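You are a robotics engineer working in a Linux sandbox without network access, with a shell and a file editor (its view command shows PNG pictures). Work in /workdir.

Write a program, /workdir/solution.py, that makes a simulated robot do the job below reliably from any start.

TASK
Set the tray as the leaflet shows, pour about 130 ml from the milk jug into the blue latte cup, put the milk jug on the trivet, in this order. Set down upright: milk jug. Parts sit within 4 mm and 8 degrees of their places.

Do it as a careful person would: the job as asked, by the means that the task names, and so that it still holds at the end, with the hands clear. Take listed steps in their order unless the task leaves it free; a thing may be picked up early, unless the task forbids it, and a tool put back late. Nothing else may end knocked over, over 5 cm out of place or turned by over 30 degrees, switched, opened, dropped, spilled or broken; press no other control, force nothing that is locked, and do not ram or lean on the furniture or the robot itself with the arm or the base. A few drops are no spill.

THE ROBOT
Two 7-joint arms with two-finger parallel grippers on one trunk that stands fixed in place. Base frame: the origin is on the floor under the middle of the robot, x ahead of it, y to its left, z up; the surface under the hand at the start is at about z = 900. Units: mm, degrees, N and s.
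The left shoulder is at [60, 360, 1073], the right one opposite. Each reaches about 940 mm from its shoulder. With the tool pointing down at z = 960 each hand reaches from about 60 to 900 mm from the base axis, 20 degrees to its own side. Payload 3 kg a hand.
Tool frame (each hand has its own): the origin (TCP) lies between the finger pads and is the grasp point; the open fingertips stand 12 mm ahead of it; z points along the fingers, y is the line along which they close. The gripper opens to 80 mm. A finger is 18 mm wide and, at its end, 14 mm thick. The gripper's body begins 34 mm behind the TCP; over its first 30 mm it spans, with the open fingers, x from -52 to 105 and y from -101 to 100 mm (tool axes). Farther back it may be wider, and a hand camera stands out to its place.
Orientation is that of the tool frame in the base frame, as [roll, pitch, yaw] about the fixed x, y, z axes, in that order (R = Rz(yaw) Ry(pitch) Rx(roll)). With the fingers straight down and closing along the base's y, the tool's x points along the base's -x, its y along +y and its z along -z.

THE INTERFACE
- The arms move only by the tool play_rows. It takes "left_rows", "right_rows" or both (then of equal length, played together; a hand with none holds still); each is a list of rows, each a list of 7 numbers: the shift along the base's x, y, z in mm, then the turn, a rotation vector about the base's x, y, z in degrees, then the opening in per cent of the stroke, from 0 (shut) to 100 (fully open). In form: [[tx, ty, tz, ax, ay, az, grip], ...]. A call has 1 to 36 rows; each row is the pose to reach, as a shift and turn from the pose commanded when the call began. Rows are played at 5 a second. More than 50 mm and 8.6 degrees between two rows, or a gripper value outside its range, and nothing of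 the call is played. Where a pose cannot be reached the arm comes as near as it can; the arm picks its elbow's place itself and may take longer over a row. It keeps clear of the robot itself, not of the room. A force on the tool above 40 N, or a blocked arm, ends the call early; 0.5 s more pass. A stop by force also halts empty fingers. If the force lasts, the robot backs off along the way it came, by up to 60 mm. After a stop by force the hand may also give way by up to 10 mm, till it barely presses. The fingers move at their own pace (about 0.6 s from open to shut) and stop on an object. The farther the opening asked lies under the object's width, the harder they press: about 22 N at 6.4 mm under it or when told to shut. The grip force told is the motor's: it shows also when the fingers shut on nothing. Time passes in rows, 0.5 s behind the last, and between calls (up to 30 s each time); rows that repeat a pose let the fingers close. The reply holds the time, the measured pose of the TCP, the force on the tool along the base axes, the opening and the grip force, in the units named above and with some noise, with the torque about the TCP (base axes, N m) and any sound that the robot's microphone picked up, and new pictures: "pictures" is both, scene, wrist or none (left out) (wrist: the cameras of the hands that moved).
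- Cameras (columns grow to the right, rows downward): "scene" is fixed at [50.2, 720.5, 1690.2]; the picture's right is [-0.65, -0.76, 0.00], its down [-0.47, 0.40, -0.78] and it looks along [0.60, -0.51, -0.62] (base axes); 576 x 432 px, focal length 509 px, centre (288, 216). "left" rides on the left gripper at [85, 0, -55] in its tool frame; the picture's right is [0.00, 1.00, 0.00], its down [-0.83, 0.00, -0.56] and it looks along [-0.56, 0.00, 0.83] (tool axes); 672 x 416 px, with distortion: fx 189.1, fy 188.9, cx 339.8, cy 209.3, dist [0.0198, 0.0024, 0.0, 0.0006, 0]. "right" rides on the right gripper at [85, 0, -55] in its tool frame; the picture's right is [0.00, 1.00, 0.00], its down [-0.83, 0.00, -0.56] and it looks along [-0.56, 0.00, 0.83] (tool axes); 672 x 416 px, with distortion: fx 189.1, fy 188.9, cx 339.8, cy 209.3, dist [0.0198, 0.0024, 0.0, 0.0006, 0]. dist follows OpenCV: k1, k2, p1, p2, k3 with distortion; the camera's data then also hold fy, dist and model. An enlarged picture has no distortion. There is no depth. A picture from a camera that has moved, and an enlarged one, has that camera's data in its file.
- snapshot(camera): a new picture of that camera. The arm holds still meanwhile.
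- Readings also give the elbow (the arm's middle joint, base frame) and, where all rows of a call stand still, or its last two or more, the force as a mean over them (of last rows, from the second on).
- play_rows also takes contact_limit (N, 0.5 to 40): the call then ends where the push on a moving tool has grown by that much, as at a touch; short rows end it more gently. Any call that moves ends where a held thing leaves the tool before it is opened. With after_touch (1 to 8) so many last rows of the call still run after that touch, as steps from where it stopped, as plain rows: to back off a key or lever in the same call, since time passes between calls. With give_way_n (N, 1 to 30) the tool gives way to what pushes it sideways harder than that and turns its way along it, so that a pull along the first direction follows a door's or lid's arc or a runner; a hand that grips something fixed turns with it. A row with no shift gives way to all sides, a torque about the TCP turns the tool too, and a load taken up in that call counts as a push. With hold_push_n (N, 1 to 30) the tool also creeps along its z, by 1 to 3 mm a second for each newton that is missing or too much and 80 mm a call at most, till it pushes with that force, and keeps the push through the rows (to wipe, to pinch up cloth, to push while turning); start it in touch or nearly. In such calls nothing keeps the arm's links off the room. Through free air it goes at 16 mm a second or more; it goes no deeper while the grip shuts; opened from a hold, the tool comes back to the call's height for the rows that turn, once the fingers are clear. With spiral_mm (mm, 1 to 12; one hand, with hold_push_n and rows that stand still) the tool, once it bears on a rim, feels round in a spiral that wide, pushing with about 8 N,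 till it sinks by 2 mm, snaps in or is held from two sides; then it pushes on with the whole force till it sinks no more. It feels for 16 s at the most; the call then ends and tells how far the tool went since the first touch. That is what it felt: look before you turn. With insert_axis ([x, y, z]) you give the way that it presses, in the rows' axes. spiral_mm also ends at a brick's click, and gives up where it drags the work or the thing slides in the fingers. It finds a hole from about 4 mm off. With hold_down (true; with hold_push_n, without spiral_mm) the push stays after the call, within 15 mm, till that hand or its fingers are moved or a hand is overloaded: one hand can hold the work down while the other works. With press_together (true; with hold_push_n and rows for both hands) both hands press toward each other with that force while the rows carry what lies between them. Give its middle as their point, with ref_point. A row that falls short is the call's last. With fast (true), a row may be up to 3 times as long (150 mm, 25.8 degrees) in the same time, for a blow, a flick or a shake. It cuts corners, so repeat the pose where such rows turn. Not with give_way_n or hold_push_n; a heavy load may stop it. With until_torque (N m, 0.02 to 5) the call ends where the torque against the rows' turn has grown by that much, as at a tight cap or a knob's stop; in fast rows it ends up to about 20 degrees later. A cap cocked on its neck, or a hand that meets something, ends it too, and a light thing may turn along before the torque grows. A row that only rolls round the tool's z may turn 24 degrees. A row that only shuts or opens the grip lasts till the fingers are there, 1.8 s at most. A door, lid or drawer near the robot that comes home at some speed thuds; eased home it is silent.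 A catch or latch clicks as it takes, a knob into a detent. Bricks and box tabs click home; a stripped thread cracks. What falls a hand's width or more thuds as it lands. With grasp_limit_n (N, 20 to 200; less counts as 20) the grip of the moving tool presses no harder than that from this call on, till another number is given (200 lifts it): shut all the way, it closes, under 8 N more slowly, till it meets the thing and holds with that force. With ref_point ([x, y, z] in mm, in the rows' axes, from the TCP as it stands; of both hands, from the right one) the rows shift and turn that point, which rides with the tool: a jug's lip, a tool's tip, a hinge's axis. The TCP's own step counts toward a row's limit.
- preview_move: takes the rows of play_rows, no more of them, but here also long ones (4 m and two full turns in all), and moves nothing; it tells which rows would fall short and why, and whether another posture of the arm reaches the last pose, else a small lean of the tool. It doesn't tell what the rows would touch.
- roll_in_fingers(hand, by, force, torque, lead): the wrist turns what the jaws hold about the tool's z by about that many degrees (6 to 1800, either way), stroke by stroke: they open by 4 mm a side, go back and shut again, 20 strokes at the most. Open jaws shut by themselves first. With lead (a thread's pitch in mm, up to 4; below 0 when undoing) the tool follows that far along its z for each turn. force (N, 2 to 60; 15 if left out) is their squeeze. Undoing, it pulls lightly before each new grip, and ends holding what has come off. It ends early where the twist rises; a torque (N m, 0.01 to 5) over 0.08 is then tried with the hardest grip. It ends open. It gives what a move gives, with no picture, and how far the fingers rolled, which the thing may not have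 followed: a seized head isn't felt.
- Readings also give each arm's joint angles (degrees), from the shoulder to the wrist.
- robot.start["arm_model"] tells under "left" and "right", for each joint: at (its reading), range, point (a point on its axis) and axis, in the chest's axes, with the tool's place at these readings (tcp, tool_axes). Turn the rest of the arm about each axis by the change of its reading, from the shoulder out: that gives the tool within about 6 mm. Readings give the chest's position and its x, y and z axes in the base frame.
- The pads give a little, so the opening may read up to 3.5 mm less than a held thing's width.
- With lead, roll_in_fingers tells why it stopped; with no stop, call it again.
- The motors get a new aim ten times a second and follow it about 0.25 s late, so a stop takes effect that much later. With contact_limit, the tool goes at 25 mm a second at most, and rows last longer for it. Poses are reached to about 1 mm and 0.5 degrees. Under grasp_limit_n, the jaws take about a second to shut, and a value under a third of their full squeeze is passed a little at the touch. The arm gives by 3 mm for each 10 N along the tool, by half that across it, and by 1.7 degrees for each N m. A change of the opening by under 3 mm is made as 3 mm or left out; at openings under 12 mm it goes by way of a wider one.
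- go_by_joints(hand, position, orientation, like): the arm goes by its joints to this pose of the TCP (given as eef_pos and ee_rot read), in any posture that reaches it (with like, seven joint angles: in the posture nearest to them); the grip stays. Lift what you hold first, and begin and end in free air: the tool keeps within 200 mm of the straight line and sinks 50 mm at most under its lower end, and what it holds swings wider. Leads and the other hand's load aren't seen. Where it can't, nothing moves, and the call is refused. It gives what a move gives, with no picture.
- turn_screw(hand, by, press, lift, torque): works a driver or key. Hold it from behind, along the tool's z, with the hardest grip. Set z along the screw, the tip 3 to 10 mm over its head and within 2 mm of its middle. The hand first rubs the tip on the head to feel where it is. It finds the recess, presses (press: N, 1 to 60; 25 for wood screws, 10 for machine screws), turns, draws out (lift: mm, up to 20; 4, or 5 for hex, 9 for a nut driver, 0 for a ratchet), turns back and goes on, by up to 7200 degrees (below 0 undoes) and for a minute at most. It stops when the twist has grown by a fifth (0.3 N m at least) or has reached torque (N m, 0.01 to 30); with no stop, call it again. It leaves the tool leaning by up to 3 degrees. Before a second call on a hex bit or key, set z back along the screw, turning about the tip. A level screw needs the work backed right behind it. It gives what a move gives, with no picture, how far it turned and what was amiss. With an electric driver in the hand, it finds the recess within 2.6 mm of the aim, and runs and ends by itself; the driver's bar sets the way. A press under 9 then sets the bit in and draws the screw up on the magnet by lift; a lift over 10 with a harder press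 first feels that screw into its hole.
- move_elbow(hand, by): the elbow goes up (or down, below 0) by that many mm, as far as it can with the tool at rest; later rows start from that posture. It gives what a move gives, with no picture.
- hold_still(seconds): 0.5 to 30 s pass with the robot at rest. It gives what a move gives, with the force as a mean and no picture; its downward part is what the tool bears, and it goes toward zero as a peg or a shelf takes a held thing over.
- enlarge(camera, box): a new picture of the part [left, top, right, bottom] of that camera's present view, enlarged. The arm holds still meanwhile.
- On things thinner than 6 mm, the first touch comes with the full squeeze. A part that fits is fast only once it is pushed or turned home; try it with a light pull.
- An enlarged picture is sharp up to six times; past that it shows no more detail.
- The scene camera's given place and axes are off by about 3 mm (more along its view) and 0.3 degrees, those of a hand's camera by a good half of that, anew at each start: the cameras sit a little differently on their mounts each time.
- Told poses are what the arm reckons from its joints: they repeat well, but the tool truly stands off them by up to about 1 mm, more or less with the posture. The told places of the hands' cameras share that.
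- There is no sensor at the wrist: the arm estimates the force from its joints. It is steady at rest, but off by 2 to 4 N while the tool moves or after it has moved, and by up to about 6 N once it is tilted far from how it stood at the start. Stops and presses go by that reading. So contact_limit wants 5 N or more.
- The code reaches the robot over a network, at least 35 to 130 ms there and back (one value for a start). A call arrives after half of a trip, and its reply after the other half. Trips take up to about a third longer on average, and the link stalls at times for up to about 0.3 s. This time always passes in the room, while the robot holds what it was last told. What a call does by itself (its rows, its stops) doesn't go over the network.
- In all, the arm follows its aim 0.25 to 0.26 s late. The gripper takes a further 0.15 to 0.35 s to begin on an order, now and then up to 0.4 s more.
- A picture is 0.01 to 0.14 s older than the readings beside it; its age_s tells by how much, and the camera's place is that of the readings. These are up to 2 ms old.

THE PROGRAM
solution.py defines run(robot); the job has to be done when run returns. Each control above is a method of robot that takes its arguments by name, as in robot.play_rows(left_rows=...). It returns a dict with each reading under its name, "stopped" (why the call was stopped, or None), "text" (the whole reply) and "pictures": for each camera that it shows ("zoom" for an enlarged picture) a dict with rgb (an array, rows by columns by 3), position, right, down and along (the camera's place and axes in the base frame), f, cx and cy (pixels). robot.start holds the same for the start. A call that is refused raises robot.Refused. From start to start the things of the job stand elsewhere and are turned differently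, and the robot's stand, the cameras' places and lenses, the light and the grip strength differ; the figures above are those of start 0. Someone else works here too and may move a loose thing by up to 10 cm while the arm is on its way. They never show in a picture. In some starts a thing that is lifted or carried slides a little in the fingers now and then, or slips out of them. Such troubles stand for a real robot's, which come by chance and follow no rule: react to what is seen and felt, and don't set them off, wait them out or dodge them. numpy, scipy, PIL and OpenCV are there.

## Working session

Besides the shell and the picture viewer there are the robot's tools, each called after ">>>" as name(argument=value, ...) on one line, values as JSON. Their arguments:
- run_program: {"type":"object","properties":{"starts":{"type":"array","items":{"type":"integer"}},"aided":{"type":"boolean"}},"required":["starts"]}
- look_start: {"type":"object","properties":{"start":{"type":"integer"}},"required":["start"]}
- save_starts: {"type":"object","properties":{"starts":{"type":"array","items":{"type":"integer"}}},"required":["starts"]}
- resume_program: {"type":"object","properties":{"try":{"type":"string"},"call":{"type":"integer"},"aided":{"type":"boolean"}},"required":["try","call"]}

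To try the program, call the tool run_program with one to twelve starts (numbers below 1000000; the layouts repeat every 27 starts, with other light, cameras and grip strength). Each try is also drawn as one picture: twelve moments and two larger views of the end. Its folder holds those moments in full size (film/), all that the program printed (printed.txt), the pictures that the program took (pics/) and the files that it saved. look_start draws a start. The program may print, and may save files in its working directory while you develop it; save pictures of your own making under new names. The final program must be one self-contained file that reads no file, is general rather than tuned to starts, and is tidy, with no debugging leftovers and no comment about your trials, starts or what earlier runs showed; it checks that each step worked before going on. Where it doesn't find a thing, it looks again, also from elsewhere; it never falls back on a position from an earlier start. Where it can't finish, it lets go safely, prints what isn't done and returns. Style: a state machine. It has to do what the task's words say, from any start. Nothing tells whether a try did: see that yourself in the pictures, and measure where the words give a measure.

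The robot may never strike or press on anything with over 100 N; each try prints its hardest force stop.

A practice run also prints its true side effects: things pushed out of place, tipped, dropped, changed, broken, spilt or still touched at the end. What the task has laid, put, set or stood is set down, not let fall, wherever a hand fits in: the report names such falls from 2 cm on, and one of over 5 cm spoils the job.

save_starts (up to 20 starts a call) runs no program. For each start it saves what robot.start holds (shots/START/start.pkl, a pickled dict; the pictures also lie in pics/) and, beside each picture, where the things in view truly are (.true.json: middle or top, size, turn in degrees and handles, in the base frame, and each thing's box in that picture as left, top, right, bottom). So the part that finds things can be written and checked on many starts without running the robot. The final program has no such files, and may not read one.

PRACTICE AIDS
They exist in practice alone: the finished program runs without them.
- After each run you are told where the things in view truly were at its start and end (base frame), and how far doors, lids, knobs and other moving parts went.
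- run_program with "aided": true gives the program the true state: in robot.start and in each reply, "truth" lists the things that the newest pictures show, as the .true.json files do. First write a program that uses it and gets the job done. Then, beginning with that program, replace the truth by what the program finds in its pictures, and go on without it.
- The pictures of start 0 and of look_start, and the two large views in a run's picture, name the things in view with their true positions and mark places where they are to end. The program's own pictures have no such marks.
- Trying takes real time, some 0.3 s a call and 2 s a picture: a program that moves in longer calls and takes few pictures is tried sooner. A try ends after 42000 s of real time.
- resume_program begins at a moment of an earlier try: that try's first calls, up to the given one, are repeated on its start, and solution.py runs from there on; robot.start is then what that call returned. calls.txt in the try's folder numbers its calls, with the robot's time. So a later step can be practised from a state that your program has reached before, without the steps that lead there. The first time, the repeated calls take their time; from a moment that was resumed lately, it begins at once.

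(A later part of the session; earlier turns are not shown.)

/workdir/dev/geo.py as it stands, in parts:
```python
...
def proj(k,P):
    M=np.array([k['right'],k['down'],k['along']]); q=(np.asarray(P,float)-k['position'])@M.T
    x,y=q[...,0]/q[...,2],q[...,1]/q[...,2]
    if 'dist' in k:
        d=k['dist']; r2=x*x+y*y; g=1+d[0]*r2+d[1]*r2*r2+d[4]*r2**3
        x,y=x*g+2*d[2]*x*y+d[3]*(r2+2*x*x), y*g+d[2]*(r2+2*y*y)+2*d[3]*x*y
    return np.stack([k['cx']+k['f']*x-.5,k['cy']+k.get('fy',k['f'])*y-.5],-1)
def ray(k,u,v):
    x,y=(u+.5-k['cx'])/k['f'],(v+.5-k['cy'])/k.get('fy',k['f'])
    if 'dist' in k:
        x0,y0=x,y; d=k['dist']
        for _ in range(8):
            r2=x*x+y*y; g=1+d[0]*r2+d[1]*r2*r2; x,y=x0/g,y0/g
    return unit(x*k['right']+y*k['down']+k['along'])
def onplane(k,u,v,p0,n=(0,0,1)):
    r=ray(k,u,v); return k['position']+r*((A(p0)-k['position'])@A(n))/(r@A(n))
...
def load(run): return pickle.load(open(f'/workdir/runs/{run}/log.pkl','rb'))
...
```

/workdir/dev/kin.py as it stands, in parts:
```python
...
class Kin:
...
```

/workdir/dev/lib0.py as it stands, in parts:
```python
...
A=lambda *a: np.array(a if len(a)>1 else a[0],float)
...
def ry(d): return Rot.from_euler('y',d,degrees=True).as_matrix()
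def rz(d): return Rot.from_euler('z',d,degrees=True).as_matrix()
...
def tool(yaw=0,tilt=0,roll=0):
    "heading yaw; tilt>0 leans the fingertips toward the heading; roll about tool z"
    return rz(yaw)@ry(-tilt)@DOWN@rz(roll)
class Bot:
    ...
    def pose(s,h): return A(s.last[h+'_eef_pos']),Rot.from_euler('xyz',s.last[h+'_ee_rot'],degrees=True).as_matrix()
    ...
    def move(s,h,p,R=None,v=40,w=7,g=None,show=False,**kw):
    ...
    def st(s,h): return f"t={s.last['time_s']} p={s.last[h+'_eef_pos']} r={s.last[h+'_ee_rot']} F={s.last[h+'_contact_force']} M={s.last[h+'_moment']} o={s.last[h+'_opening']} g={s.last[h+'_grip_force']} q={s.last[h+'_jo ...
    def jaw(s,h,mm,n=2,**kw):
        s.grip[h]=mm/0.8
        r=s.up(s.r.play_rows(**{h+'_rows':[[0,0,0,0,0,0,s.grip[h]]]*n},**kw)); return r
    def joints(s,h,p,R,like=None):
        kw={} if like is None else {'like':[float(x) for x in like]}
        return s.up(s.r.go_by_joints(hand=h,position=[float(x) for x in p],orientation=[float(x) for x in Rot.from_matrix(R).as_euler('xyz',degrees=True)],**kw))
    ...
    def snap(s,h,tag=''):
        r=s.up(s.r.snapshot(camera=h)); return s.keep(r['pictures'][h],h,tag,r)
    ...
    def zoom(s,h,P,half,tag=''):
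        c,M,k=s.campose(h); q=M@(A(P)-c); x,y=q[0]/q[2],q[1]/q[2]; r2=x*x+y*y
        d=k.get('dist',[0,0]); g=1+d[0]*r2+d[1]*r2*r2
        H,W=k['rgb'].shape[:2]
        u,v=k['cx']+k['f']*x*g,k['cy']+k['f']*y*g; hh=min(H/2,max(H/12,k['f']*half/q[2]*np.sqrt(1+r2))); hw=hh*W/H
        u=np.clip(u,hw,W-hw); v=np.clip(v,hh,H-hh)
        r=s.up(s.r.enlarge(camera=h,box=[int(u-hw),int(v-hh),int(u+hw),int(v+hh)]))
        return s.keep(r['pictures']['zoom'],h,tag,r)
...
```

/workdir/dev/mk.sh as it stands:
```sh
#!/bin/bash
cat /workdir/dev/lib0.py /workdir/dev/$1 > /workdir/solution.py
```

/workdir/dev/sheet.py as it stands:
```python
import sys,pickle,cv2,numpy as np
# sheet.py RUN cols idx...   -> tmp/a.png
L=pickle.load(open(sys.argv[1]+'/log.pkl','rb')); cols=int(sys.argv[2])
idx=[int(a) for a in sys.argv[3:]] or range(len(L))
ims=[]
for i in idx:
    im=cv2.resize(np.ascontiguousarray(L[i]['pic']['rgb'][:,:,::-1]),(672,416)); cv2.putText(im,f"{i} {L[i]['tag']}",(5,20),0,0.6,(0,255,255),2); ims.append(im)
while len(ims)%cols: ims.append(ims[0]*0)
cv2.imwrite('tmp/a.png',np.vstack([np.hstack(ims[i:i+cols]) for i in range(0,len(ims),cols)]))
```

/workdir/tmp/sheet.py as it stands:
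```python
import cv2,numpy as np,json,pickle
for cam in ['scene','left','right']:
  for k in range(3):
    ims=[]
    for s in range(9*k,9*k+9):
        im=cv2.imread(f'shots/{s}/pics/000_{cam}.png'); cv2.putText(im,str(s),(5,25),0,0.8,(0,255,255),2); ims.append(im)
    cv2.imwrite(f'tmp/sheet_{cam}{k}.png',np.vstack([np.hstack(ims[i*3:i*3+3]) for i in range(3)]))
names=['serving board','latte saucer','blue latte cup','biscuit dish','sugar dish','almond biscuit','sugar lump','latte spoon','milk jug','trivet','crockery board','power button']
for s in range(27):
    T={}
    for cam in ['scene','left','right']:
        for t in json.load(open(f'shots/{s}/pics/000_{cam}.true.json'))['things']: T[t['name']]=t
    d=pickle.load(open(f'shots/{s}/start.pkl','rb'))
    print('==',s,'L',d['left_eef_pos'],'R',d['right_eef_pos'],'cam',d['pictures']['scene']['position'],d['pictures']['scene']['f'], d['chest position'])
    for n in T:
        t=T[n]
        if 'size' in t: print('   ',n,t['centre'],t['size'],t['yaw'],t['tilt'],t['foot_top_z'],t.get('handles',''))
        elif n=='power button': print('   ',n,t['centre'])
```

View /workdir/tmp/a.png

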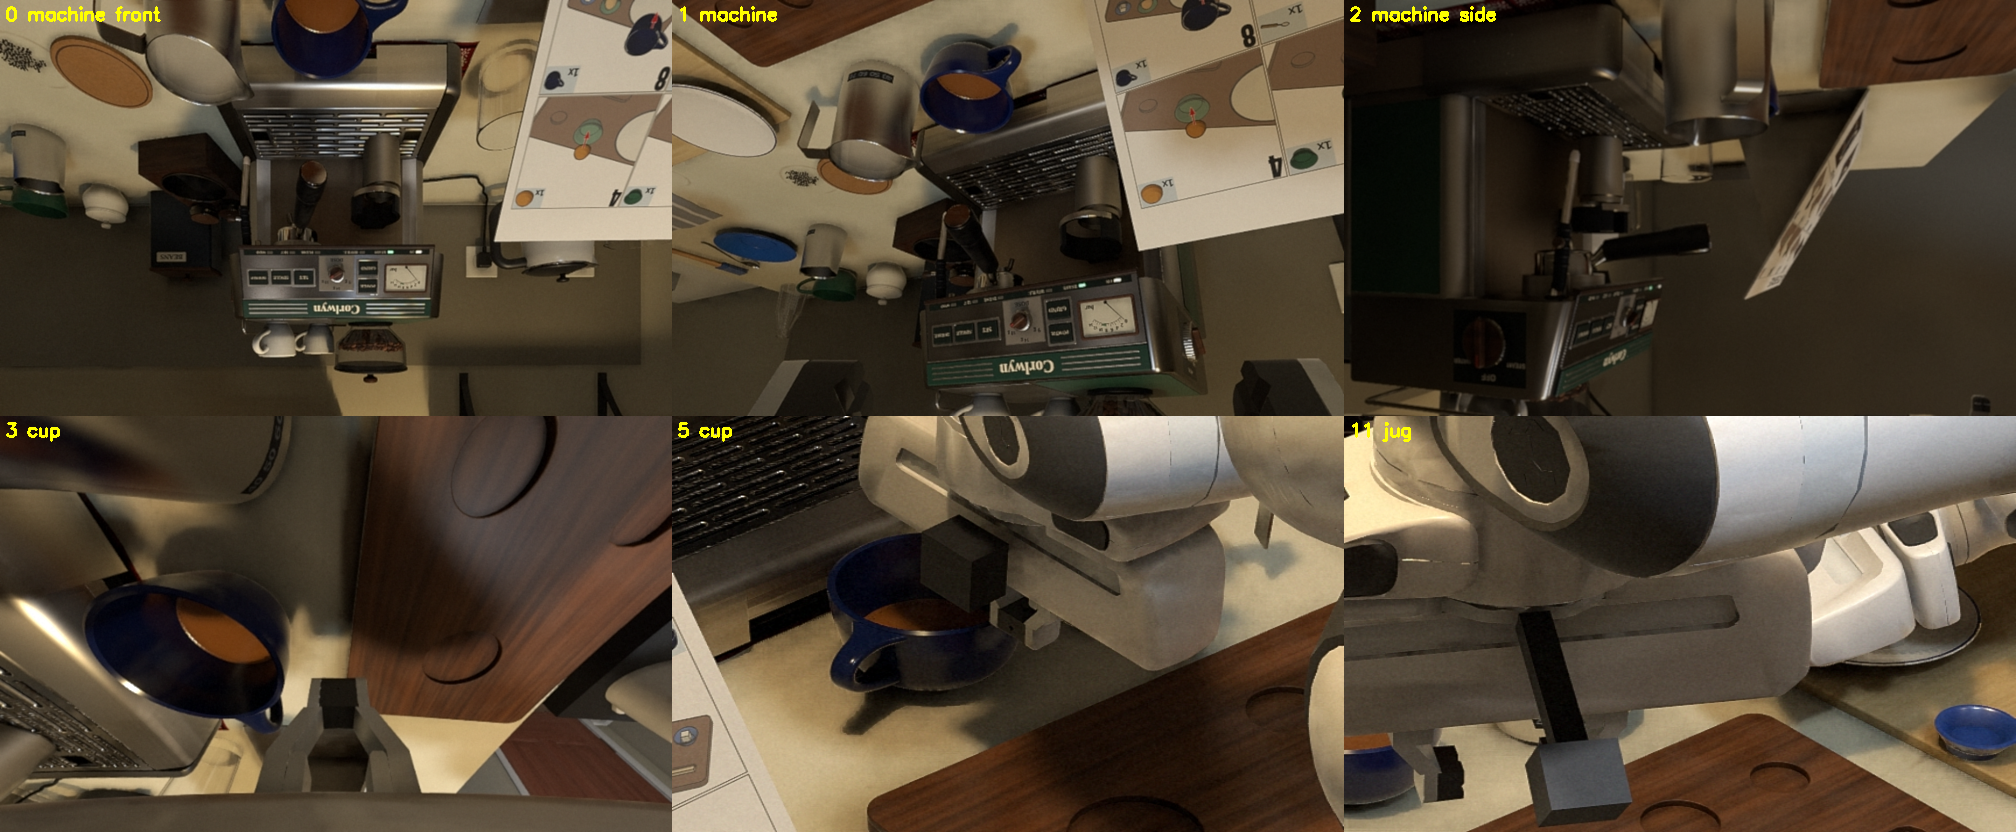

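```bash
cd /workdir; cat >> dev/geo.py <<'E'
def tri(obs):
    M=np.zeros((3,3)); b=np.zeros(3)
    for k,u,v in obs:
        r=ray(k,u,v); Q=np.eye(3)-np.outer(r,r); M+=Q; b+=Q@k['position']
    p=np.linalg.solve(M,b); return p,[round(float(np.linalg.norm(proj(k,p)-A(u,v))),1) for k,u,v in obs]
def tp(e,h='right'): s=e['state']; return A(s[h+'_eef_pos']),Rot.from_euler('xyz',s[h+'_ee_rot'],degrees=True).as_matrix()
E
python3 - <<'E'
import sys; sys.path.insert(0,'dev')
from geo import *
L=load('007_start0'); k=[e['pic'] for e in L]
np.set_printoptions(precision=0,suppress=True)
print('pf tip',tri([(k[0],313,174),(k[1],289,218),(k[2],366,238)]))
print('pf root',tri([(k[0],302,220),(k[1],315,275),(k[2],256,252)]))
print('wand tip',tri([(k[0],247,158),(k[1],273,211),(k[2],231,152)]))
print('head front low right',tri([(k[0],240,246),(k[1],256,305),(k[2],243,293)]))
print('head front low left',tri([(k[0],437,248),(k[1],468,271),(k[2],318,278)]))
print('leaflet top right',tri([(k[0],495,241),(k[1],467,250),(k[2],402,298)]))
print('leaflet low right',onplane(k[2],522,88,(0,0,900)))
print('drip front left',onplane(k[0],455,42,(0,0,905)), onplane(k[0],447,84,(0,0,965)))
L5=load('005_start0')
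print('counter edge',onplane(L5[22]['pic'],340,140,(0,0,900)))
for t in L[-1]['truth']:
    if t['name'] in('portafilter','drip tray'): print(t)
E
```

```text
pf tip (array([ 797.,  109., 1093.]), [3.9, 3.2, 2.6])
pf root (array([ 902.,   80., 1108.]), [6.4, 5.2, 2.7])
wand tip (array([ 895.,    9., 1017.]), [0.7, 2.2, 4.3])
head front low right (array([ 884.,    5., 1144.]), [3.5, 2.9, 2.2])
head front low left (array([ 892.,  266., 1142.]), [1.0, 1.1, 1.4])
leaflet top right (array([ 785.,  292., 1167.]), [2.1, 1.8, 2.2])
leaflet low right [639. 318. 900.]
drip front left [847. 275. 905.] [835. 261. 965.]
counter edge [458.  75. 900.]
{'name': 'drip tray', 'centre': [925.0, 130.0, 935.0], 'size': [268.0, 150.0, 52.0], 'yaw': -90.0, 'tilt': 0, 'foot_top_z': [909.0, 961.0]}
{'name': 'portafilter', 'centre': [889.0, 91.0, 1104.0], 'size': [68.0, 186.0, 63.0], 'yaw': -110.0, 'tilt': 0, 'foot_top_z': [1073.0, 1135.0], 'handles': [[850.0, 105.0, 1096.0]]}
```

```bash
cd /workdir
cat > dev/e4.py <<'E'
def tr(b,n):
    t=b.T[n]; return f"{n} {t['centre']} yaw {t['yaw']} tilt {t['tilt']}"+str({k:v for k,v in t.items() if k not in('size','name','box','centre','yaw','tilt','foot_top_z','handles')})
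def main(b):
    T=dict(b.T); C=lambda n:A(T[n]['centre'])
    b.move('right',(500,-330,1200),tool(20,0))
    y=T['blue latte cup']['yaw']; c=C('blue latte cup')-17.5*(rz(y)@A(1,0,0)); c[2]=900
    R=tool(y-180,0,0); g=c+rz(y)@A(71,0,60)
    b.move('left',g+A(-100,-30,150),R,g=45); b.move('left',g+A(-70,-20,35),R); b.move('left',g+A(0,0,30),R,v=15);b.move('left',g,R,contact_limit=8)
    b.jaw('left',0,4); print(b.st('left')); b.snap('left','cup'); print(tr(b,'blue latte cup'))
    b.jaw('left',0,4,grasp_limit_n=60); print(b.st('left')); 
    b.move('left',g+A(0,0,30),R,v=10); b.snap('left','cup up'); print(b.st('left')); print(tr(b,'blue latte cup'))
    b.r.hold_still(seconds=4); b.zoom('scene',g,120,'cup');  print(tr(b,'blue latte cup'))
    b.move('left',g+A(0,0,0),R,v=5); b.jaw('left',45); b.move('left',g+A(0,0,30),R); b.move('left',g+A(-120,-30,60),R); b.move('left',(480,300,1200),tool(-30))
    # jug
    y=T['milk jug']['yaw']; j=C('milk jug')-9*(rz(y)@A(1,0,0)); j[2]=900
    R=tool(y+180,50,180); g=j+rz(y)@A(73,0,75)-R[:,2]*4
    b.jaw('right',45)
    b.joints('right',g-R[:,2]*60+A(0,0,150),R,like=[0,35,25,95,110,25,45]); print(b.st('right'))
    b.move('right',g-R[:,2]*40,R,show=True); b.move('right',g,R,contact_limit=8)
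    b.jaw('right',0,4); print(b.st('right'))
    for a in range(10,61,10): b.move('right',j+rz(-a)@(g-j),rz(-a)@R,v=10,w=4)
    b.snap('right','turned');print(b.st('right')); print(tr(b,'milk jug'))
    R=rz(-60)@R; b.jaw('right',45); p=b.pose('right')[0]; b.move('right',p-R[:,2]*40,R); b.move('right',p-R[:,2]*40+A(0,-60,80),R); b.snap('right','turned'); print(tr(b,'milk jug'))
    t=b.T['milk jug']; y=t['yaw']; j=A(t['centre'])-9*(rz(y)@A(1,0,0)); j[2]=900
    R=tool(y+270,88,180); g=j+rz(y)@A(73,0,87)-R[:,2]*10
    b.jaw('right',16)
    b.joints('right',g-R[:,2]*60+A(0,0,100),R,like=[-20,45,45,95,110,60,25]); print(b.st('right'))
    b.move('left',(470,120,1100),tool(-20,30))
    b.move('right',g-R[:,2]*35,R,show=True); b.snap('right','pre'); b.move('right',g,R,contact_limit=6); b.zoom('left',g,100,'in')
    b.jaw('right',0,4); print(b.st('right')); b.snap('right','jug'); print(tr(b,'milk jug'))
    b.move('right',g+A(0,0,35),R,v=5); b.snap('right','jug up'); print(b.st('right')); print(tr(b,'milk jug'))
    b.r.hold_still(seconds=5); b.zoom('left',g,100,'jug'); print(tr(b,'milk jug'));print(b.st('right'))
E
dev/mk.sh e4.py
```

```text
(no output)
```

>>> run_program(starts=[0], aided=true)

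```text
start 0: the program ran to its end; ended at 68 s after 46 calls; force stops 0; side effects: milk jug is still touched; picture: runs/008_start0/film.png
truly, at the start (base frame, mm): serving board middle [594.0, 74.0, 908.0], turned -93.0 degrees; latte saucer middle [707.0, -218.0, 920.0], turned 81.0 degrees; blue latte cup middle [776.0, 134.0, 932.0], turned 110.0 degrees; biscuit dish middle [632.0, -361.0, 921.0], turned 99.0 degrees; sugar dish middle [577.0, -161.0, 919.0], turned -8.0 degrees; almond biscuit middle [615.0, -464.0, 916.0], turned -100.0 degrees; sugar lump middle [725.0, -440.0, 918.0], turned -141.0 degrees; latte spoon middle [553.0, -261.0, 923.0], turned -90.0 degrees; milk jug middle [765.0, -13.0, 955.0], turned -118.0 degrees; trivet middle [898.0, -185.0, 904.0], turned -176.0 degrees; crockery board middle [635.0, -302.0, 909.0], turned -90.0 degrees; power button middle [902.0, 174.0, 1192.0], slid to -0.0 (shut 0.0, open 2.0); dose dial middle [893.0, 131.0, 1176.0], turned to 60.0 degrees (shut 0.0, open 60.0); grind button middle [896.0, 174.0, 1168.0], slid to -0.0 (shut 0.0, open 2.0)
truly, at the end (base frame, mm): serving board middle [594.0, 74.0, 908.0], turned -93.0 degrees; latte saucer middle [707.0, -218.0, 920.0], turned 81.0 degrees; blue latte cup middle [776.0, 132.0, 932.0], turned 109.0 degrees; sugar dish middle [577.0, -161.0, 919.0], turned -8.0 degrees; latte spoon middle [553.0, -261.0, 923.0], turned -90.0 degrees; milk jug middle [757.0, -4.0, 986.0], turned -177.0 degrees; trivet middle [898.0, -185.0, 904.0], turned -176.0 degrees; steam wand middle [907.0, 4.0, 1097.0], turned to -0.0 degrees (shut 0.0, open 45.0); top coffee cabinet drawer middle [705.0, 50.0, 771.0], slid to 0.0 (shut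 0.0, open 475.0); two-cup button middle [899.0, 24.0, 1180.0], slid to -0.0 (shut 0.0, open 2.0); portafilter middle [885.0, 86.0, 1104.0], turned -104.0 degrees; drip tray middle [924.0, 131.0, 935.0], turned -90.0 degrees; one-cup button middle [899.0, 55.0, 1180.0], slid to -0.0 (shut 0.0, open 2.0); program button middle [899.0, 86.0, 1180.0], slid to -0.0 (shut 0.0, open 2.0); dose dial middle [893.0, 131.0, 1176.0], turned to 60.0 degrees (shut 0.0, open 60.0); drip grid middle [940.0, 131.0, 959.0], turned -90.0 degrees
truly, parts that move: power button slides from 0 (shut) to 2 (open) mm: -0 at the start, -0 to -0 on the way, -0 at the end; dose dial turns from 0 (shut) to 60 (open) degrees: 60 at the start, 60 to 60 on the way, 60 at the end; grind button slides from 0 (shut) to 2 (open) mm: -0 at the start, -0 to -0 on the way, -0 at the end; program button slides from 0 (shut) to 2 (open) mm: -0 at the start, -0 to -0 on the way, -0 at the end; one-cup button slides from 0 (shut) to 2 (open) mm: -0 at the start, -0 to -0 on the way, -0 at the end; top coffee cabinet drawer slides from 0 (shut) to 475 (open) mm: 0 at the start, 0 to 0 on the way, 0 at the end; two-cup button slides from 0 (shut) to 2 (open) mm: -0 at the start, -0 to -0 on the way, -0 at the end; steam wand turns from 0 (shut) to 45 (open) degrees: -0 at the start, -0 to -0 on the way, -0 at the end
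t=11.2 p=[758.1, 184.4, 959.8] r=[-179.8, -0.3, 110.2] F=[1.2, -1.2, -0.9] M=[0.29, -0.21, 0.06] o=16.7 g=21.9 q=[9.3, 37.1, 6.4, 81.3, -4.4, 62.2, -53.4]
blue latte cup [776.0, 134.0, 932.0] yaw 110.0 tilt 0{}
t=12.6 p=[758.0, 184.4, 959.8] r=[-179.8, -0.2, 110.1] F=[0.7, -1.2, -0.9] M=[0.31, -0.19, 0.03] o=16.7 g=21.8 q=[9.3, 37.0, 6.4, 81.4, -4.4, 62.2, -53.4]
t=13.9 p=[757.9, 184.2, 990.4] r=[-180.0, 0.1, 110.1] F=[1.4, -1.0, -1.2] M=[-0.05, -0.16, -0.09] o=16.3 g=21.6 q=[9.1, 35.1, 6.6, 80.0, -4.1, 65.1, -53.6]
blue latte cup [770.0, 148.0, 947.0] yaw 109.0 tilt 25{}
blue latte cup [770.0, 148.0, 947.0] yaw 109.0 tilt 25{}
t=31.5 p=[712.1, -112.3, 1165.8] r=[-179.9, -49.8, 62.0] F=[-0.6, 0.1, 0.8] M=[-0.12, 0.02, -0.24] o=45.0 g=0.0 q=[37.9, 10.3, -23.9, 104.3, 60.6, 44.6, 96.3]
move right [ 719.1  -99.3 1003.3] err 0.4 0.4 None t=33.2 p=[719.2, -99.7, 1003.3] r=[179.7, -50.3, 62.3] F=[-1.6, 0.4, 0.4] M=[-0.06, -0.08, -0.16] o=45.0 g=0.1 q=[36.7, 23.6, -21.1, 107.2, 82.6, 39.3, 73.9]
t=37.1 p=[733.3, -72.3, 977.7] r=[180.0, -50.0, 61.8] F=[-1.7, -2.1, 2.5] M=[-0.26, 0.14, -0.21] o=17.9 g=22.3 q=[36.8, 29.3, -19.3, 102.2, 84.7, 37.7, 74.4]
t=44.6 p=[692.4, -8.3, 977.7] r=[179.9, -50.1, 1.9] F=[-0.8, -2.8, 4.5] M=[0.13, 0.06, -0.02] o=17.9 g=21.9 q=[46.7, 42.7, -5.8, 80.2, 119.0, -31.3, 88.7]
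milk jug [759.0, -5.0, 955.0] yaw -178.0 tilt 0{}
milk jug [759.0, -5.0, 955.0] yaw -177.0 tilt 0{}
t=52.9 p=[698.8, -79.1, 1089.7] r=[-178.0, -87.7, 91.0] F=[1.4, 1.2, 1.1] M=[-0.09, -0.08, 0.21] o=16.0 g=0.1 q=[-11.7, 30.8, 23.5, 97.5, 82.0, 77.1, 54.3]
move right [697.4 -53.3 988.6] err 1.3 0.5 None t=56.2 p=[697.2, -52.2, 987.9] r=[177.5, -88.5, 95.6] F=[0.9, -0.9, 0.8] M=[-0.1, -0.03, 0.14] o=16.0 g=0.0 q=[-8.7, 41.6, 23.3, 95.6, 82.2, 74.0, 45.6]
t=60.0 p=[696.1, -19.3, 987.7] r=[161.5, -87.8, 111.3] F=[1.8, 0.3, 1.8] M=[-0.16, -0.46, -0.02] o=3.2 g=22.2 q=[-6.1, 42.2, 24.4, 94.6, 83.6, 70.4, 45.1]
milk jug [760.0, -5.0, 955.0] yaw -177.0 tilt 0{}
t=62.5 p=[695.5, -17.8, 1022.2] r=[-166.2, -87.7, 79.0] F=[0.0, 0.5, -4.0] M=[-0.3, 0.44, -0.07] o=2.9 g=22.0 q=[-6.5, 38.6, 25.0, 95.4, 83.9, 70.5, 49.0]
milk jug [758.0, -4.0, 986.0] yaw -177.0 tilt 3{}
milk jug [757.0, -4.0, 986.0] yaw -177.0 tilt 3{}
t=62.5 p=[695.5, -17.8, 1022.2] r=[-166.2, -87.7, 79.0] F=[0.0, 0.5, -4.0] M=[-0.3, 0.44, -0.07] o=2.9 g=22.0 q=[-6.5, 38.6, 25.0, 95.4, 83.9, 70.5, 49.0]
```

```bash
cd /workdir; python3 - <<'E'
import pickle
L=pickle.load(open('runs/008_start0/log.pkl','rb')); print([(i,e['tag']) for i,e in enumerate(L)])
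E
python3 dev/sheet.py runs/008_start0 3 2 5 6 8 9 4; tail -12 runs/008_start0/calls.txt
```

```text
[(0, 'cup'), (1, 'cup up'), (2, 'cup'), (3, 'turned'), (4, 'turned'), (5, 'pre'), (6, 'in'), (7, 'jug'), (8, 'jug up'), (9, 'jug')]
35 52.9 s go_by_joints
36 54.9 s play_rows
37 56.2 s play_rows
38 56.3 s snapshot
39 58.2 s play_rows
40 58.3 s enlarge
41 60.0 s play_rows
42 60.1 s snapshot
43 62.5 s play_rows
44 62.5 s snapshot
45 68.1 s hold_still
46 68.1 s enlarge
```

View /workdir/tmp/a.png

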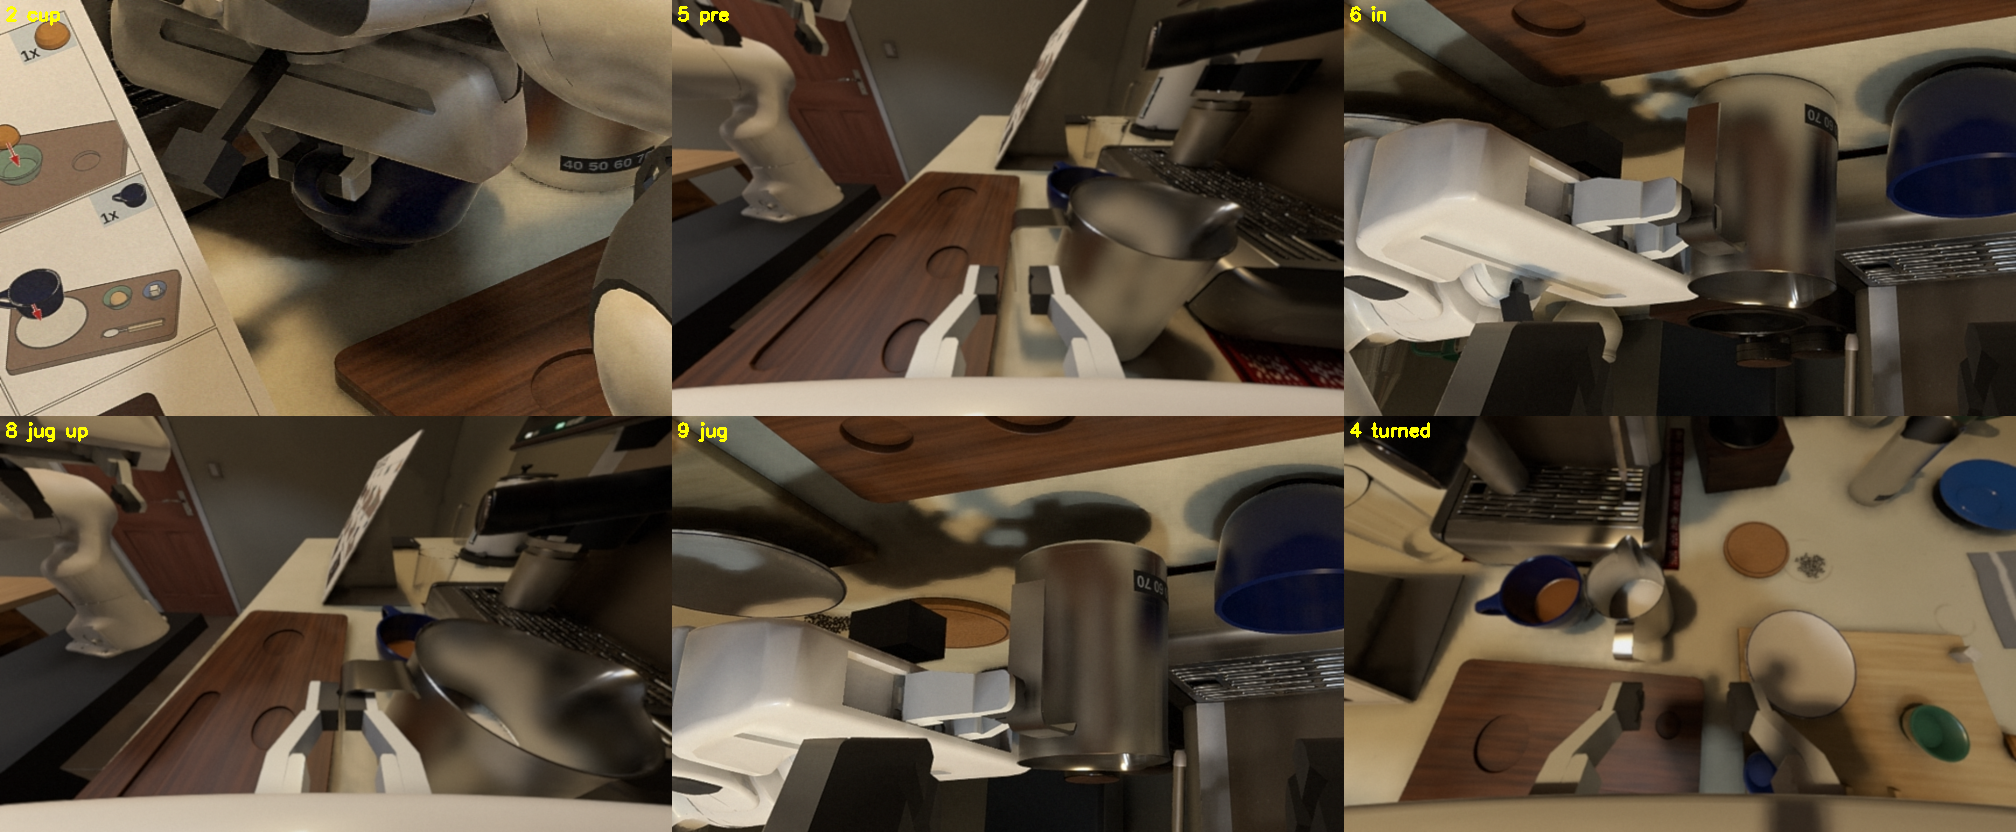

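```bash
cd /workdir
cat > dev/e5.py <<'E'
def tr(b,n):
    t=b.T[n]; return f"{n} {t['centre']} yaw {t['yaw']} tilt {t['tilt']} z {t['foot_top_z']}"+str({k:v for k,v in t.items() if k not in('size','name','box','centre','yaw','tilt','foot_top_z','handles')})
def exact(b,h,p,R,**k):
    b.move(h,p,R,**k)
    for i in range(2):
        e=np.linalg.norm(b.pose(h)[0]-p)
        if e<0.35: break
        b.move(h,p,R)
    print('  exact',i,np.round(b.pose(h)[0]-p,1))
def main(b):
    T=dict(b.T); C=lambda n:A(T[n]['centre']); Z=A(0,0,1)
    def TP(x,y,z=0):
        t=b.T['serving board']; p=A(t['centre'])+rz(t['yaw'])@A(x,y,0); p[2]=916+z; return p
    b.move('left',(480,330,1200),tool(-30))
    # saucer
    h='right'; s=C('latte saucer'); s[2]=910; hd=60
    def arc(c,hd,th,t):
        d=rz(hd)@A(1,0,0); R=tool(hd,t,90); n=np.cross(R[:,2],np.cross(d,Z)); n=n*np.sign(n[2])
        piv=c+30*d; E=piv+(rz(hd)@ry(th))@A(-100,0,19.5); de=np.radians(max(0,73-t-th))
        w=13*np.sin(de)+3*np.cos(de)
        return E+n*w/2-R[:,2]*(13-13*np.cos(de)),R
    g,R=arc(s,hd,0,26)
    b.move(h,g+A(0,-40,150),R,g=20); exact(b,h,g-R[:,2]*25,R); b.move(h,g,R,contact_limit=8,show=True)
    b.jaw(h,0,4); print(b.st(h))
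    for th,t in[(7,33),(14,40),(22,46)]: b.move(h,*arc(s,hd,th,t),v=6,w=3)
    g,R=b.pose(h); b.move(h,g+40*Z,R); b.snap(h,'saucer held'); print(tr(b,'latte saucer'),b.st(h))
    s=TP(-78,0,-4); hd=25
    g,R=arc(s,hd,22,48); b.move(h,g+A(0,0,40),R); exact(b,h,g+10*Z,R); b.snap(h,'saucer hover'); print(tr(b,'latte saucer'))
    b.move('left',(520,330,1060),tool(-60,10))
    for th,t in[(17,46),(11,40),(5,32)]: b.move(h,*arc(s,hd,th,t),v=4,w=2); b.zoom('left',s,90,f'th{th}'); print(tr(b,'latte saucer'),b.st(h))
    for w in(14,19,24): b.jaw(h,w)
    b.zoom('left',s,90,f'open'); print(tr(b,'latte saucer'))
    g,R=b.pose(h); b.move(h,g-R[:,2]*40,R,v=15); b.zoom('left',s,90,f'back'); print(tr(b,'latte saucer'),tr(b,'serving board'),'want',s)
    b.move('left',(480,330,1200),tool(-30))
    b.move(h,g+A(-60,-80,120),R); b.move(h,(560,-150,1080),tool(0))
    def pp(n,g,R,w,d,Rd,w2):
        b.move(h,g+A(0,0,70),R,g=w); exact(b,h,g+20*Z,R); b.move(h,g,R,contact_limit=8); b.jaw(h,0,4); print(n,b.st(h))
        b.move(h,g+70*Z,R); b.snap(h,n+' held'); print(tr(b,n),np.round(b.pose(h)[0]))
        b.move(h,d+70*Z,Rd); exact(b,h,d+18*Z,Rd); b.zoom(h,d,55,n+' hover'); b.move(h,d,Rd,contact_limit=6,show=True); b.snap(h,n+' down');print(tr(b,n))
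        b.jaw(h,w2,3); b.move(h,d+70*Z,Rd); b.zoom(h,d,55,n+' placed'); print(tr(b,n),'want',np.round(d,1))
    c=C('biscuit dish'); pp('biscuit dish',A(c[0],c[1],935),tool(0),74,TP(48,34,25-4),tool(0),70)
    c=C('almond biscuit'); pp('almond biscuit',A(c[0],c[1]+1,924),tool(0,0,-90)@ry(0),50,TP(48,34,22-4+14),tool(0),42)
    c=C('sugar dish'); pp('sugar dish',A(c[0],c[1],932),tool(0,0,60),64,TP(122,34,22-4),tool(0,0,60),58)
    c=C('sugar lump'); pp('sugar lump',A(c[0],c[1],933),tool(39),34,TP(122,34,19-4+14),tool(-3),24)
    c=C('latte spoon'); pp('latte spoon',A(c[0],c[1]-3,935),tool(90),28,TP(83,-52,14),tool(87),18)
    b.move(h,(560,-200,1100),tool(20))
    # cup
    h='left'; y=T['blue latte cup']['yaw']; c=C('blue latte cup')-17.5*(rz(y)@A(1,0,0)); c[2]=900
    a=y-33; R=tool(a-90,22,0); g=c+rz(a)@A(48.2,0,62)
    b.move(h,g+A(-120,0,90),R,g=26); b.move(h,g+A(-60,0,35),R); b.move(h,g+A(0,0,26),R,v=15);b.move(h,g,R,contact_limit=8)
    b.jaw(h,0,4); print(b.st(h)); b.snap(h,'cup'); print(tr(b,'blue latte cup'))
    b.move(h,g+A(-15,0,30),R,v=8); b.move(h,g+A(-50,0,55),R,v=12); b.snap(h,'cup up'); print(b.st(h)); print(tr(b,'blue latte cup'))
    d=TP(-78,0,2); Q=rz(87-y); g2=d+Q@(g-c)
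    exact(b,h,g2+A(0,0,30),Q@R,v=20); b.snap(h,'cup hover'); print(tr(b,'blue latte cup'))
    b.move(h,g2+A(0,0,-4),Q@R,v=4,contact_limit=6); print(b.st(h),g2); b.jaw(h,24); b.move(h,g2+A(0,0,40),Q@R,v=15); b.move(h,g2+A(-40,0,150),Q@R);b.zoom(h,d+40*Z,70,'cup'); print(tr(b,'blue latte cup'),tr(b,'latte saucer'))
    b.move('left',(500,300,1200),tool(-30))
    # jug
    y=T['milk jug']['yaw']; j=C('milk jug')-9*(rz(y)@A(1,0,0)); j[2]=900
    R=tool(y+180,35,180); g=j+rz(y)@A(73,0,85)-R[:,2]*4
    b.jaw('right',45)
    b.joints('right',g-R[:,2]*60+A(0,0,150),R,like=[0,35,25,95,60,45,90]); print(b.st('right'))
    b.move('right',g-R[:,2]*40,R,show=True); b.move('right',g,R,contact_limit=8)
    b.jaw('right',0,4); print(b.st('right'))
    for a in range(10,61,10): b.move('right',j+rz(-a)@(g-j),rz(-a)@R,v=10,w=4)
    R=rz(-60)@R; b.jaw('right',45); p=b.pose('right')[0]; b.move('right',p-R[:,2]*40,R); b.move('right',p-R[:,2]*40+A(0,-60,80),R); b.snap('right','turned'); print(tr(b,'milk jug'))
    t=b.T['milk jug']; y=t['yaw']; j=A(t['centre'])-9*(rz(y)@A(1,0,0)); j[2]=900
    R=tool(y+270,88,180); g=j+rz(y)@A(73,0,88)-R[:,2]*9
    b.jaw('right',16)
    b.joints('right',g-R[:,2]*60+A(0,0,100),R,like=[-20,45,45,95,110,60,25]); print(b.st('right'))
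    exact(b,'right',g-R[:,2]*35,R); b.move('right',g,R,contact_limit=6)
    b.jaw('right',0,4); print(b.st('right')); b.snap('right','jug'); print(tr(b,'milk jug'))
    b.move('right',g+A(0,0,55),R,v=6); b.snap('right','jug up'); print(b.st('right')); print(tr(b,'milk jug'))
E
dev/mk.sh e5.py
```

```text
(no output)
```

>>> run_program(starts=[0], aided=true)

```text
start 0: the program crashed; ended at 156 s after 160 calls; force stops 0; side effects: none; picture: runs/009_start0/film.png
truly, at the start (base frame, mm): serving board middle [594.0, 74.0, 908.0], turned -93.0 degrees; latte saucer middle [707.0, -218.0, 920.0], turned 81.0 degrees; blue latte cup middle [776.0, 134.0, 932.0], turned 110.0 degrees; biscuit dish middle [632.0, -361.0, 921.0], turned 99.0 degrees; sugar dish middle [577.0, -161.0, 919.0], turned -8.0 degrees; almond biscuit middle [615.0, -464.0, 916.0], turned -100.0 degrees; sugar lump middle [725.0, -440.0, 918.0], turned -141.0 degrees; latte spoon middle [553.0, -261.0, 923.0], turned -90.0 degrees; milk jug middle [765.0, -13.0, 955.0], turned -118.0 degrees; trivet middle [898.0, -185.0, 904.0], turned -176.0 degrees; crockery board middle [635.0, -302.0, 909.0], turned -90.0 degrees; power button middle [902.0, 174.0, 1192.0], slid to -0.0 (shut 0.0, open 2.0); dose dial middle [893.0, 131.0, 1176.0], turned to 60.0 degrees (shut 0.0, open 60.0); grind button middle [896.0, 174.0, 1168.0], slid to -0.0 (shut 0.0, open 2.0)
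truly, at the end (base frame, mm): serving board middle [596.0, 75.0, 908.0], turned -93.0 degrees; latte saucer middle [602.0, 153.0, 921.0], turned 46.0 degrees; blue latte cup middle [609.0, 177.0, 953.0], turned 88.0 degrees; biscuit dish middle [628.0, -355.0, 921.0], turned 81.0 degrees; sugar dish middle [577.0, -161.0, 919.0], turned -8.0 degrees; almond biscuit middle [616.0, -464.0, 916.0], turned -101.0 degrees; sugar lump middle [725.0, -440.0, 918.0], turned -141.0 degrees; latte spoon middle [553.0, -261.0, 923.0], turned -90.0 degrees; milk jug middle [771.0, 1.0, 955.0], turned -125.0 degrees; trivet middle [898.0, -185.0, 904.0], turned -176.0 degrees; steam wand middle [907.0, 4.0, 1097.0], turned to -0.0 degrees (shut 0.0, open 45.0); top coffee cabinet drawer middle [705.0, 50.0, 771.0], slid to 0.0 (shut 0.0, open 475.0); drip tray middle [924.0, 131.0, 935.0], turned -90.0 degrees; crockery board middle [635.0, -302.0, 909.0], turned -90.0 degrees; portafilter middle [885.0, 86.0, 1104.0], turned -104.0 degrees; one-cup button middle [899.0, 55.0, 1180.0], slid to -0.0 (shut 0.0, open 2.0)
truly, parts that move: power button slides from 0 (shut) to 2 (open) mm: -0 at the start, -0 to -0 on the way, -0 at the end; dose dial turns from 0 (shut) to 60 (open) degrees: 60 at the start, 60 to 60 on the way, 60 at the end; grind button slides from 0 (shut) to 2 (open) mm: -0 at the start, -0 to -0 on the way, -0 at the end; steam wand turns from 0 (shut) to 45 (open) degrees: -0 at the start, -0 to -0 on the way, -0 at the end; two-cup button slides from 0 (shut) to 2 (open) mm: -0 at the start, -0 to -0 on the way, -0 at the end; top coffee cabinet drawer slides from 0 (shut) to 475 (open) mm: 0 at the start, 0 to 0 on the way, 0 at the end; steam wand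 joint turns from 0 (shut) to 50 (open) degrees: -0 at the start, -0 to -0 on the way, -0 at the end; second coffee cabinet drawer slides from 0 (shut) to 475 (open) mm: 0 at the start, 0 to 0 on the way, 0 at the end
q=[23.5, 27.4, -2.7, 100.5, 46.7, 32.6, 103.7]
move right [705.4 -45.  988.3] err 3.7 3.2 None t=148.1 p=[707.5, -48.0, 988.1] r=[180.0, -34.9, 35.2] F=[-0.2, -0.3, 1.1] M=[-0.25, 0.15, -0.16] o=0.0 g=16.8 q=[85.1, 53.4, -72.1, 104.8, 89.1, 44.5, 118.9]
move right [699.4 -33.3 988.3] err 16.9 13.2 None t=148.8 p=[707.6, -48.0, 988.2] r=[180.0, -34.9, 35.2] F=[-0.4, -0.4, 1.3] M=[-0.26, 0.14, -0.16] o=0.0 g=17.7 q=[85.1, 53.4, -72.1, 104.8, 89.1, 44.5, 118.9]
move right [695.6 -20.7 988.3] err 29.0 23.3 None t=150.5 p=[707.6, -47.1, 988.4] r=[-180.0, -35.3, 35.3] F=[0.3, -0.2, 0.6] M=[-0.1, 0.23, 0.13] o=0.0 g=17.3 q=[85.5, 54.0, -72.7, 104.9, 90.1, 44.9, 118.5]
move right [694.   -7.7 988.3] err 41.8 33.3 None t=151.5 p=[707.5, -47.2, 988.8] r=[-179.9, -35.4, 35.2] F=[0.2, 0.0, 1.0] M=[-0.1, 0.23, 0.05] o=0.0 g=17.2 q=[85.5, 53.9, -72.7, 104.9, 90.2, 44.9, 118.5]
move right [ 684.6  -48.  1021.6] err 40.0 33.3 None t=153.8 p=[707.5, -47.2, 988.8] r=[-179.9, -35.4, 35.2] F=[0.2, -0.2, 0.7] M=[-0.09, 0.21, 0.05] o=45.0 g=0.0 q=[85.5, 53.9, -72.7, 104.9, 90.2, 44.9, 118.5]
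move right [ 684.6 -108.  1101.6] err 129.8 32.8 None t=154.6 p=[706.9, -48.0, 988.7] r=[-179.9, -35.4, 34.7] F=[0.5, -0.3, 0.5] M=[-0.07, 0.19, 0.0] o=45.0 g=0.1 q=[85.7, 54.0, -72.8, 105.2, 90.2, 44.6, 118.9]
milk jug [771.0, 1.0, 955.0] yaw -125.0 tilt 0 z [900.0, 1010.0]{}
Traceback (most recent call last):
  File "solution.py", line 70, in run
    try: main(b)
         ~~~~^^^
  File "solution.py", line 140, in main
    b.joints('right',g-R[:,2]*60+A(0,0,100),R,like=[-20,45,45,95,110,60,25]); print(b.st('right'))
    ~~~~~~~~^^^^^^^^^^^^^^^^^^^^^^^^^^^^^^^^^^^^^^^^^^^^^^^^^^^^^^^^^^^^^^^^
  File "solution.py", line 46, in joints
    return s.up(s.r.go_by_joints(hand=h,position=[float(x) for x in p],orientation=[float(x) for x in Rot.from_matrix(R).as_euler('xyz',degrees=True)],**kw))
                ~~~~~~~~~~~~~~~~^^^^^^^^^^^^^^^^^^^^^^^^^^^^^^^^^^^^^^^^^^^^^^^^^^^^^^^^^^^^^^^^^^^^^^^^^^^^^^^^^^^^^^^^^^^^^^^^^^^^^^^^^^^^^^^^^^^^^^^^^^^^
Refused: it found no way there; nothing moved
```

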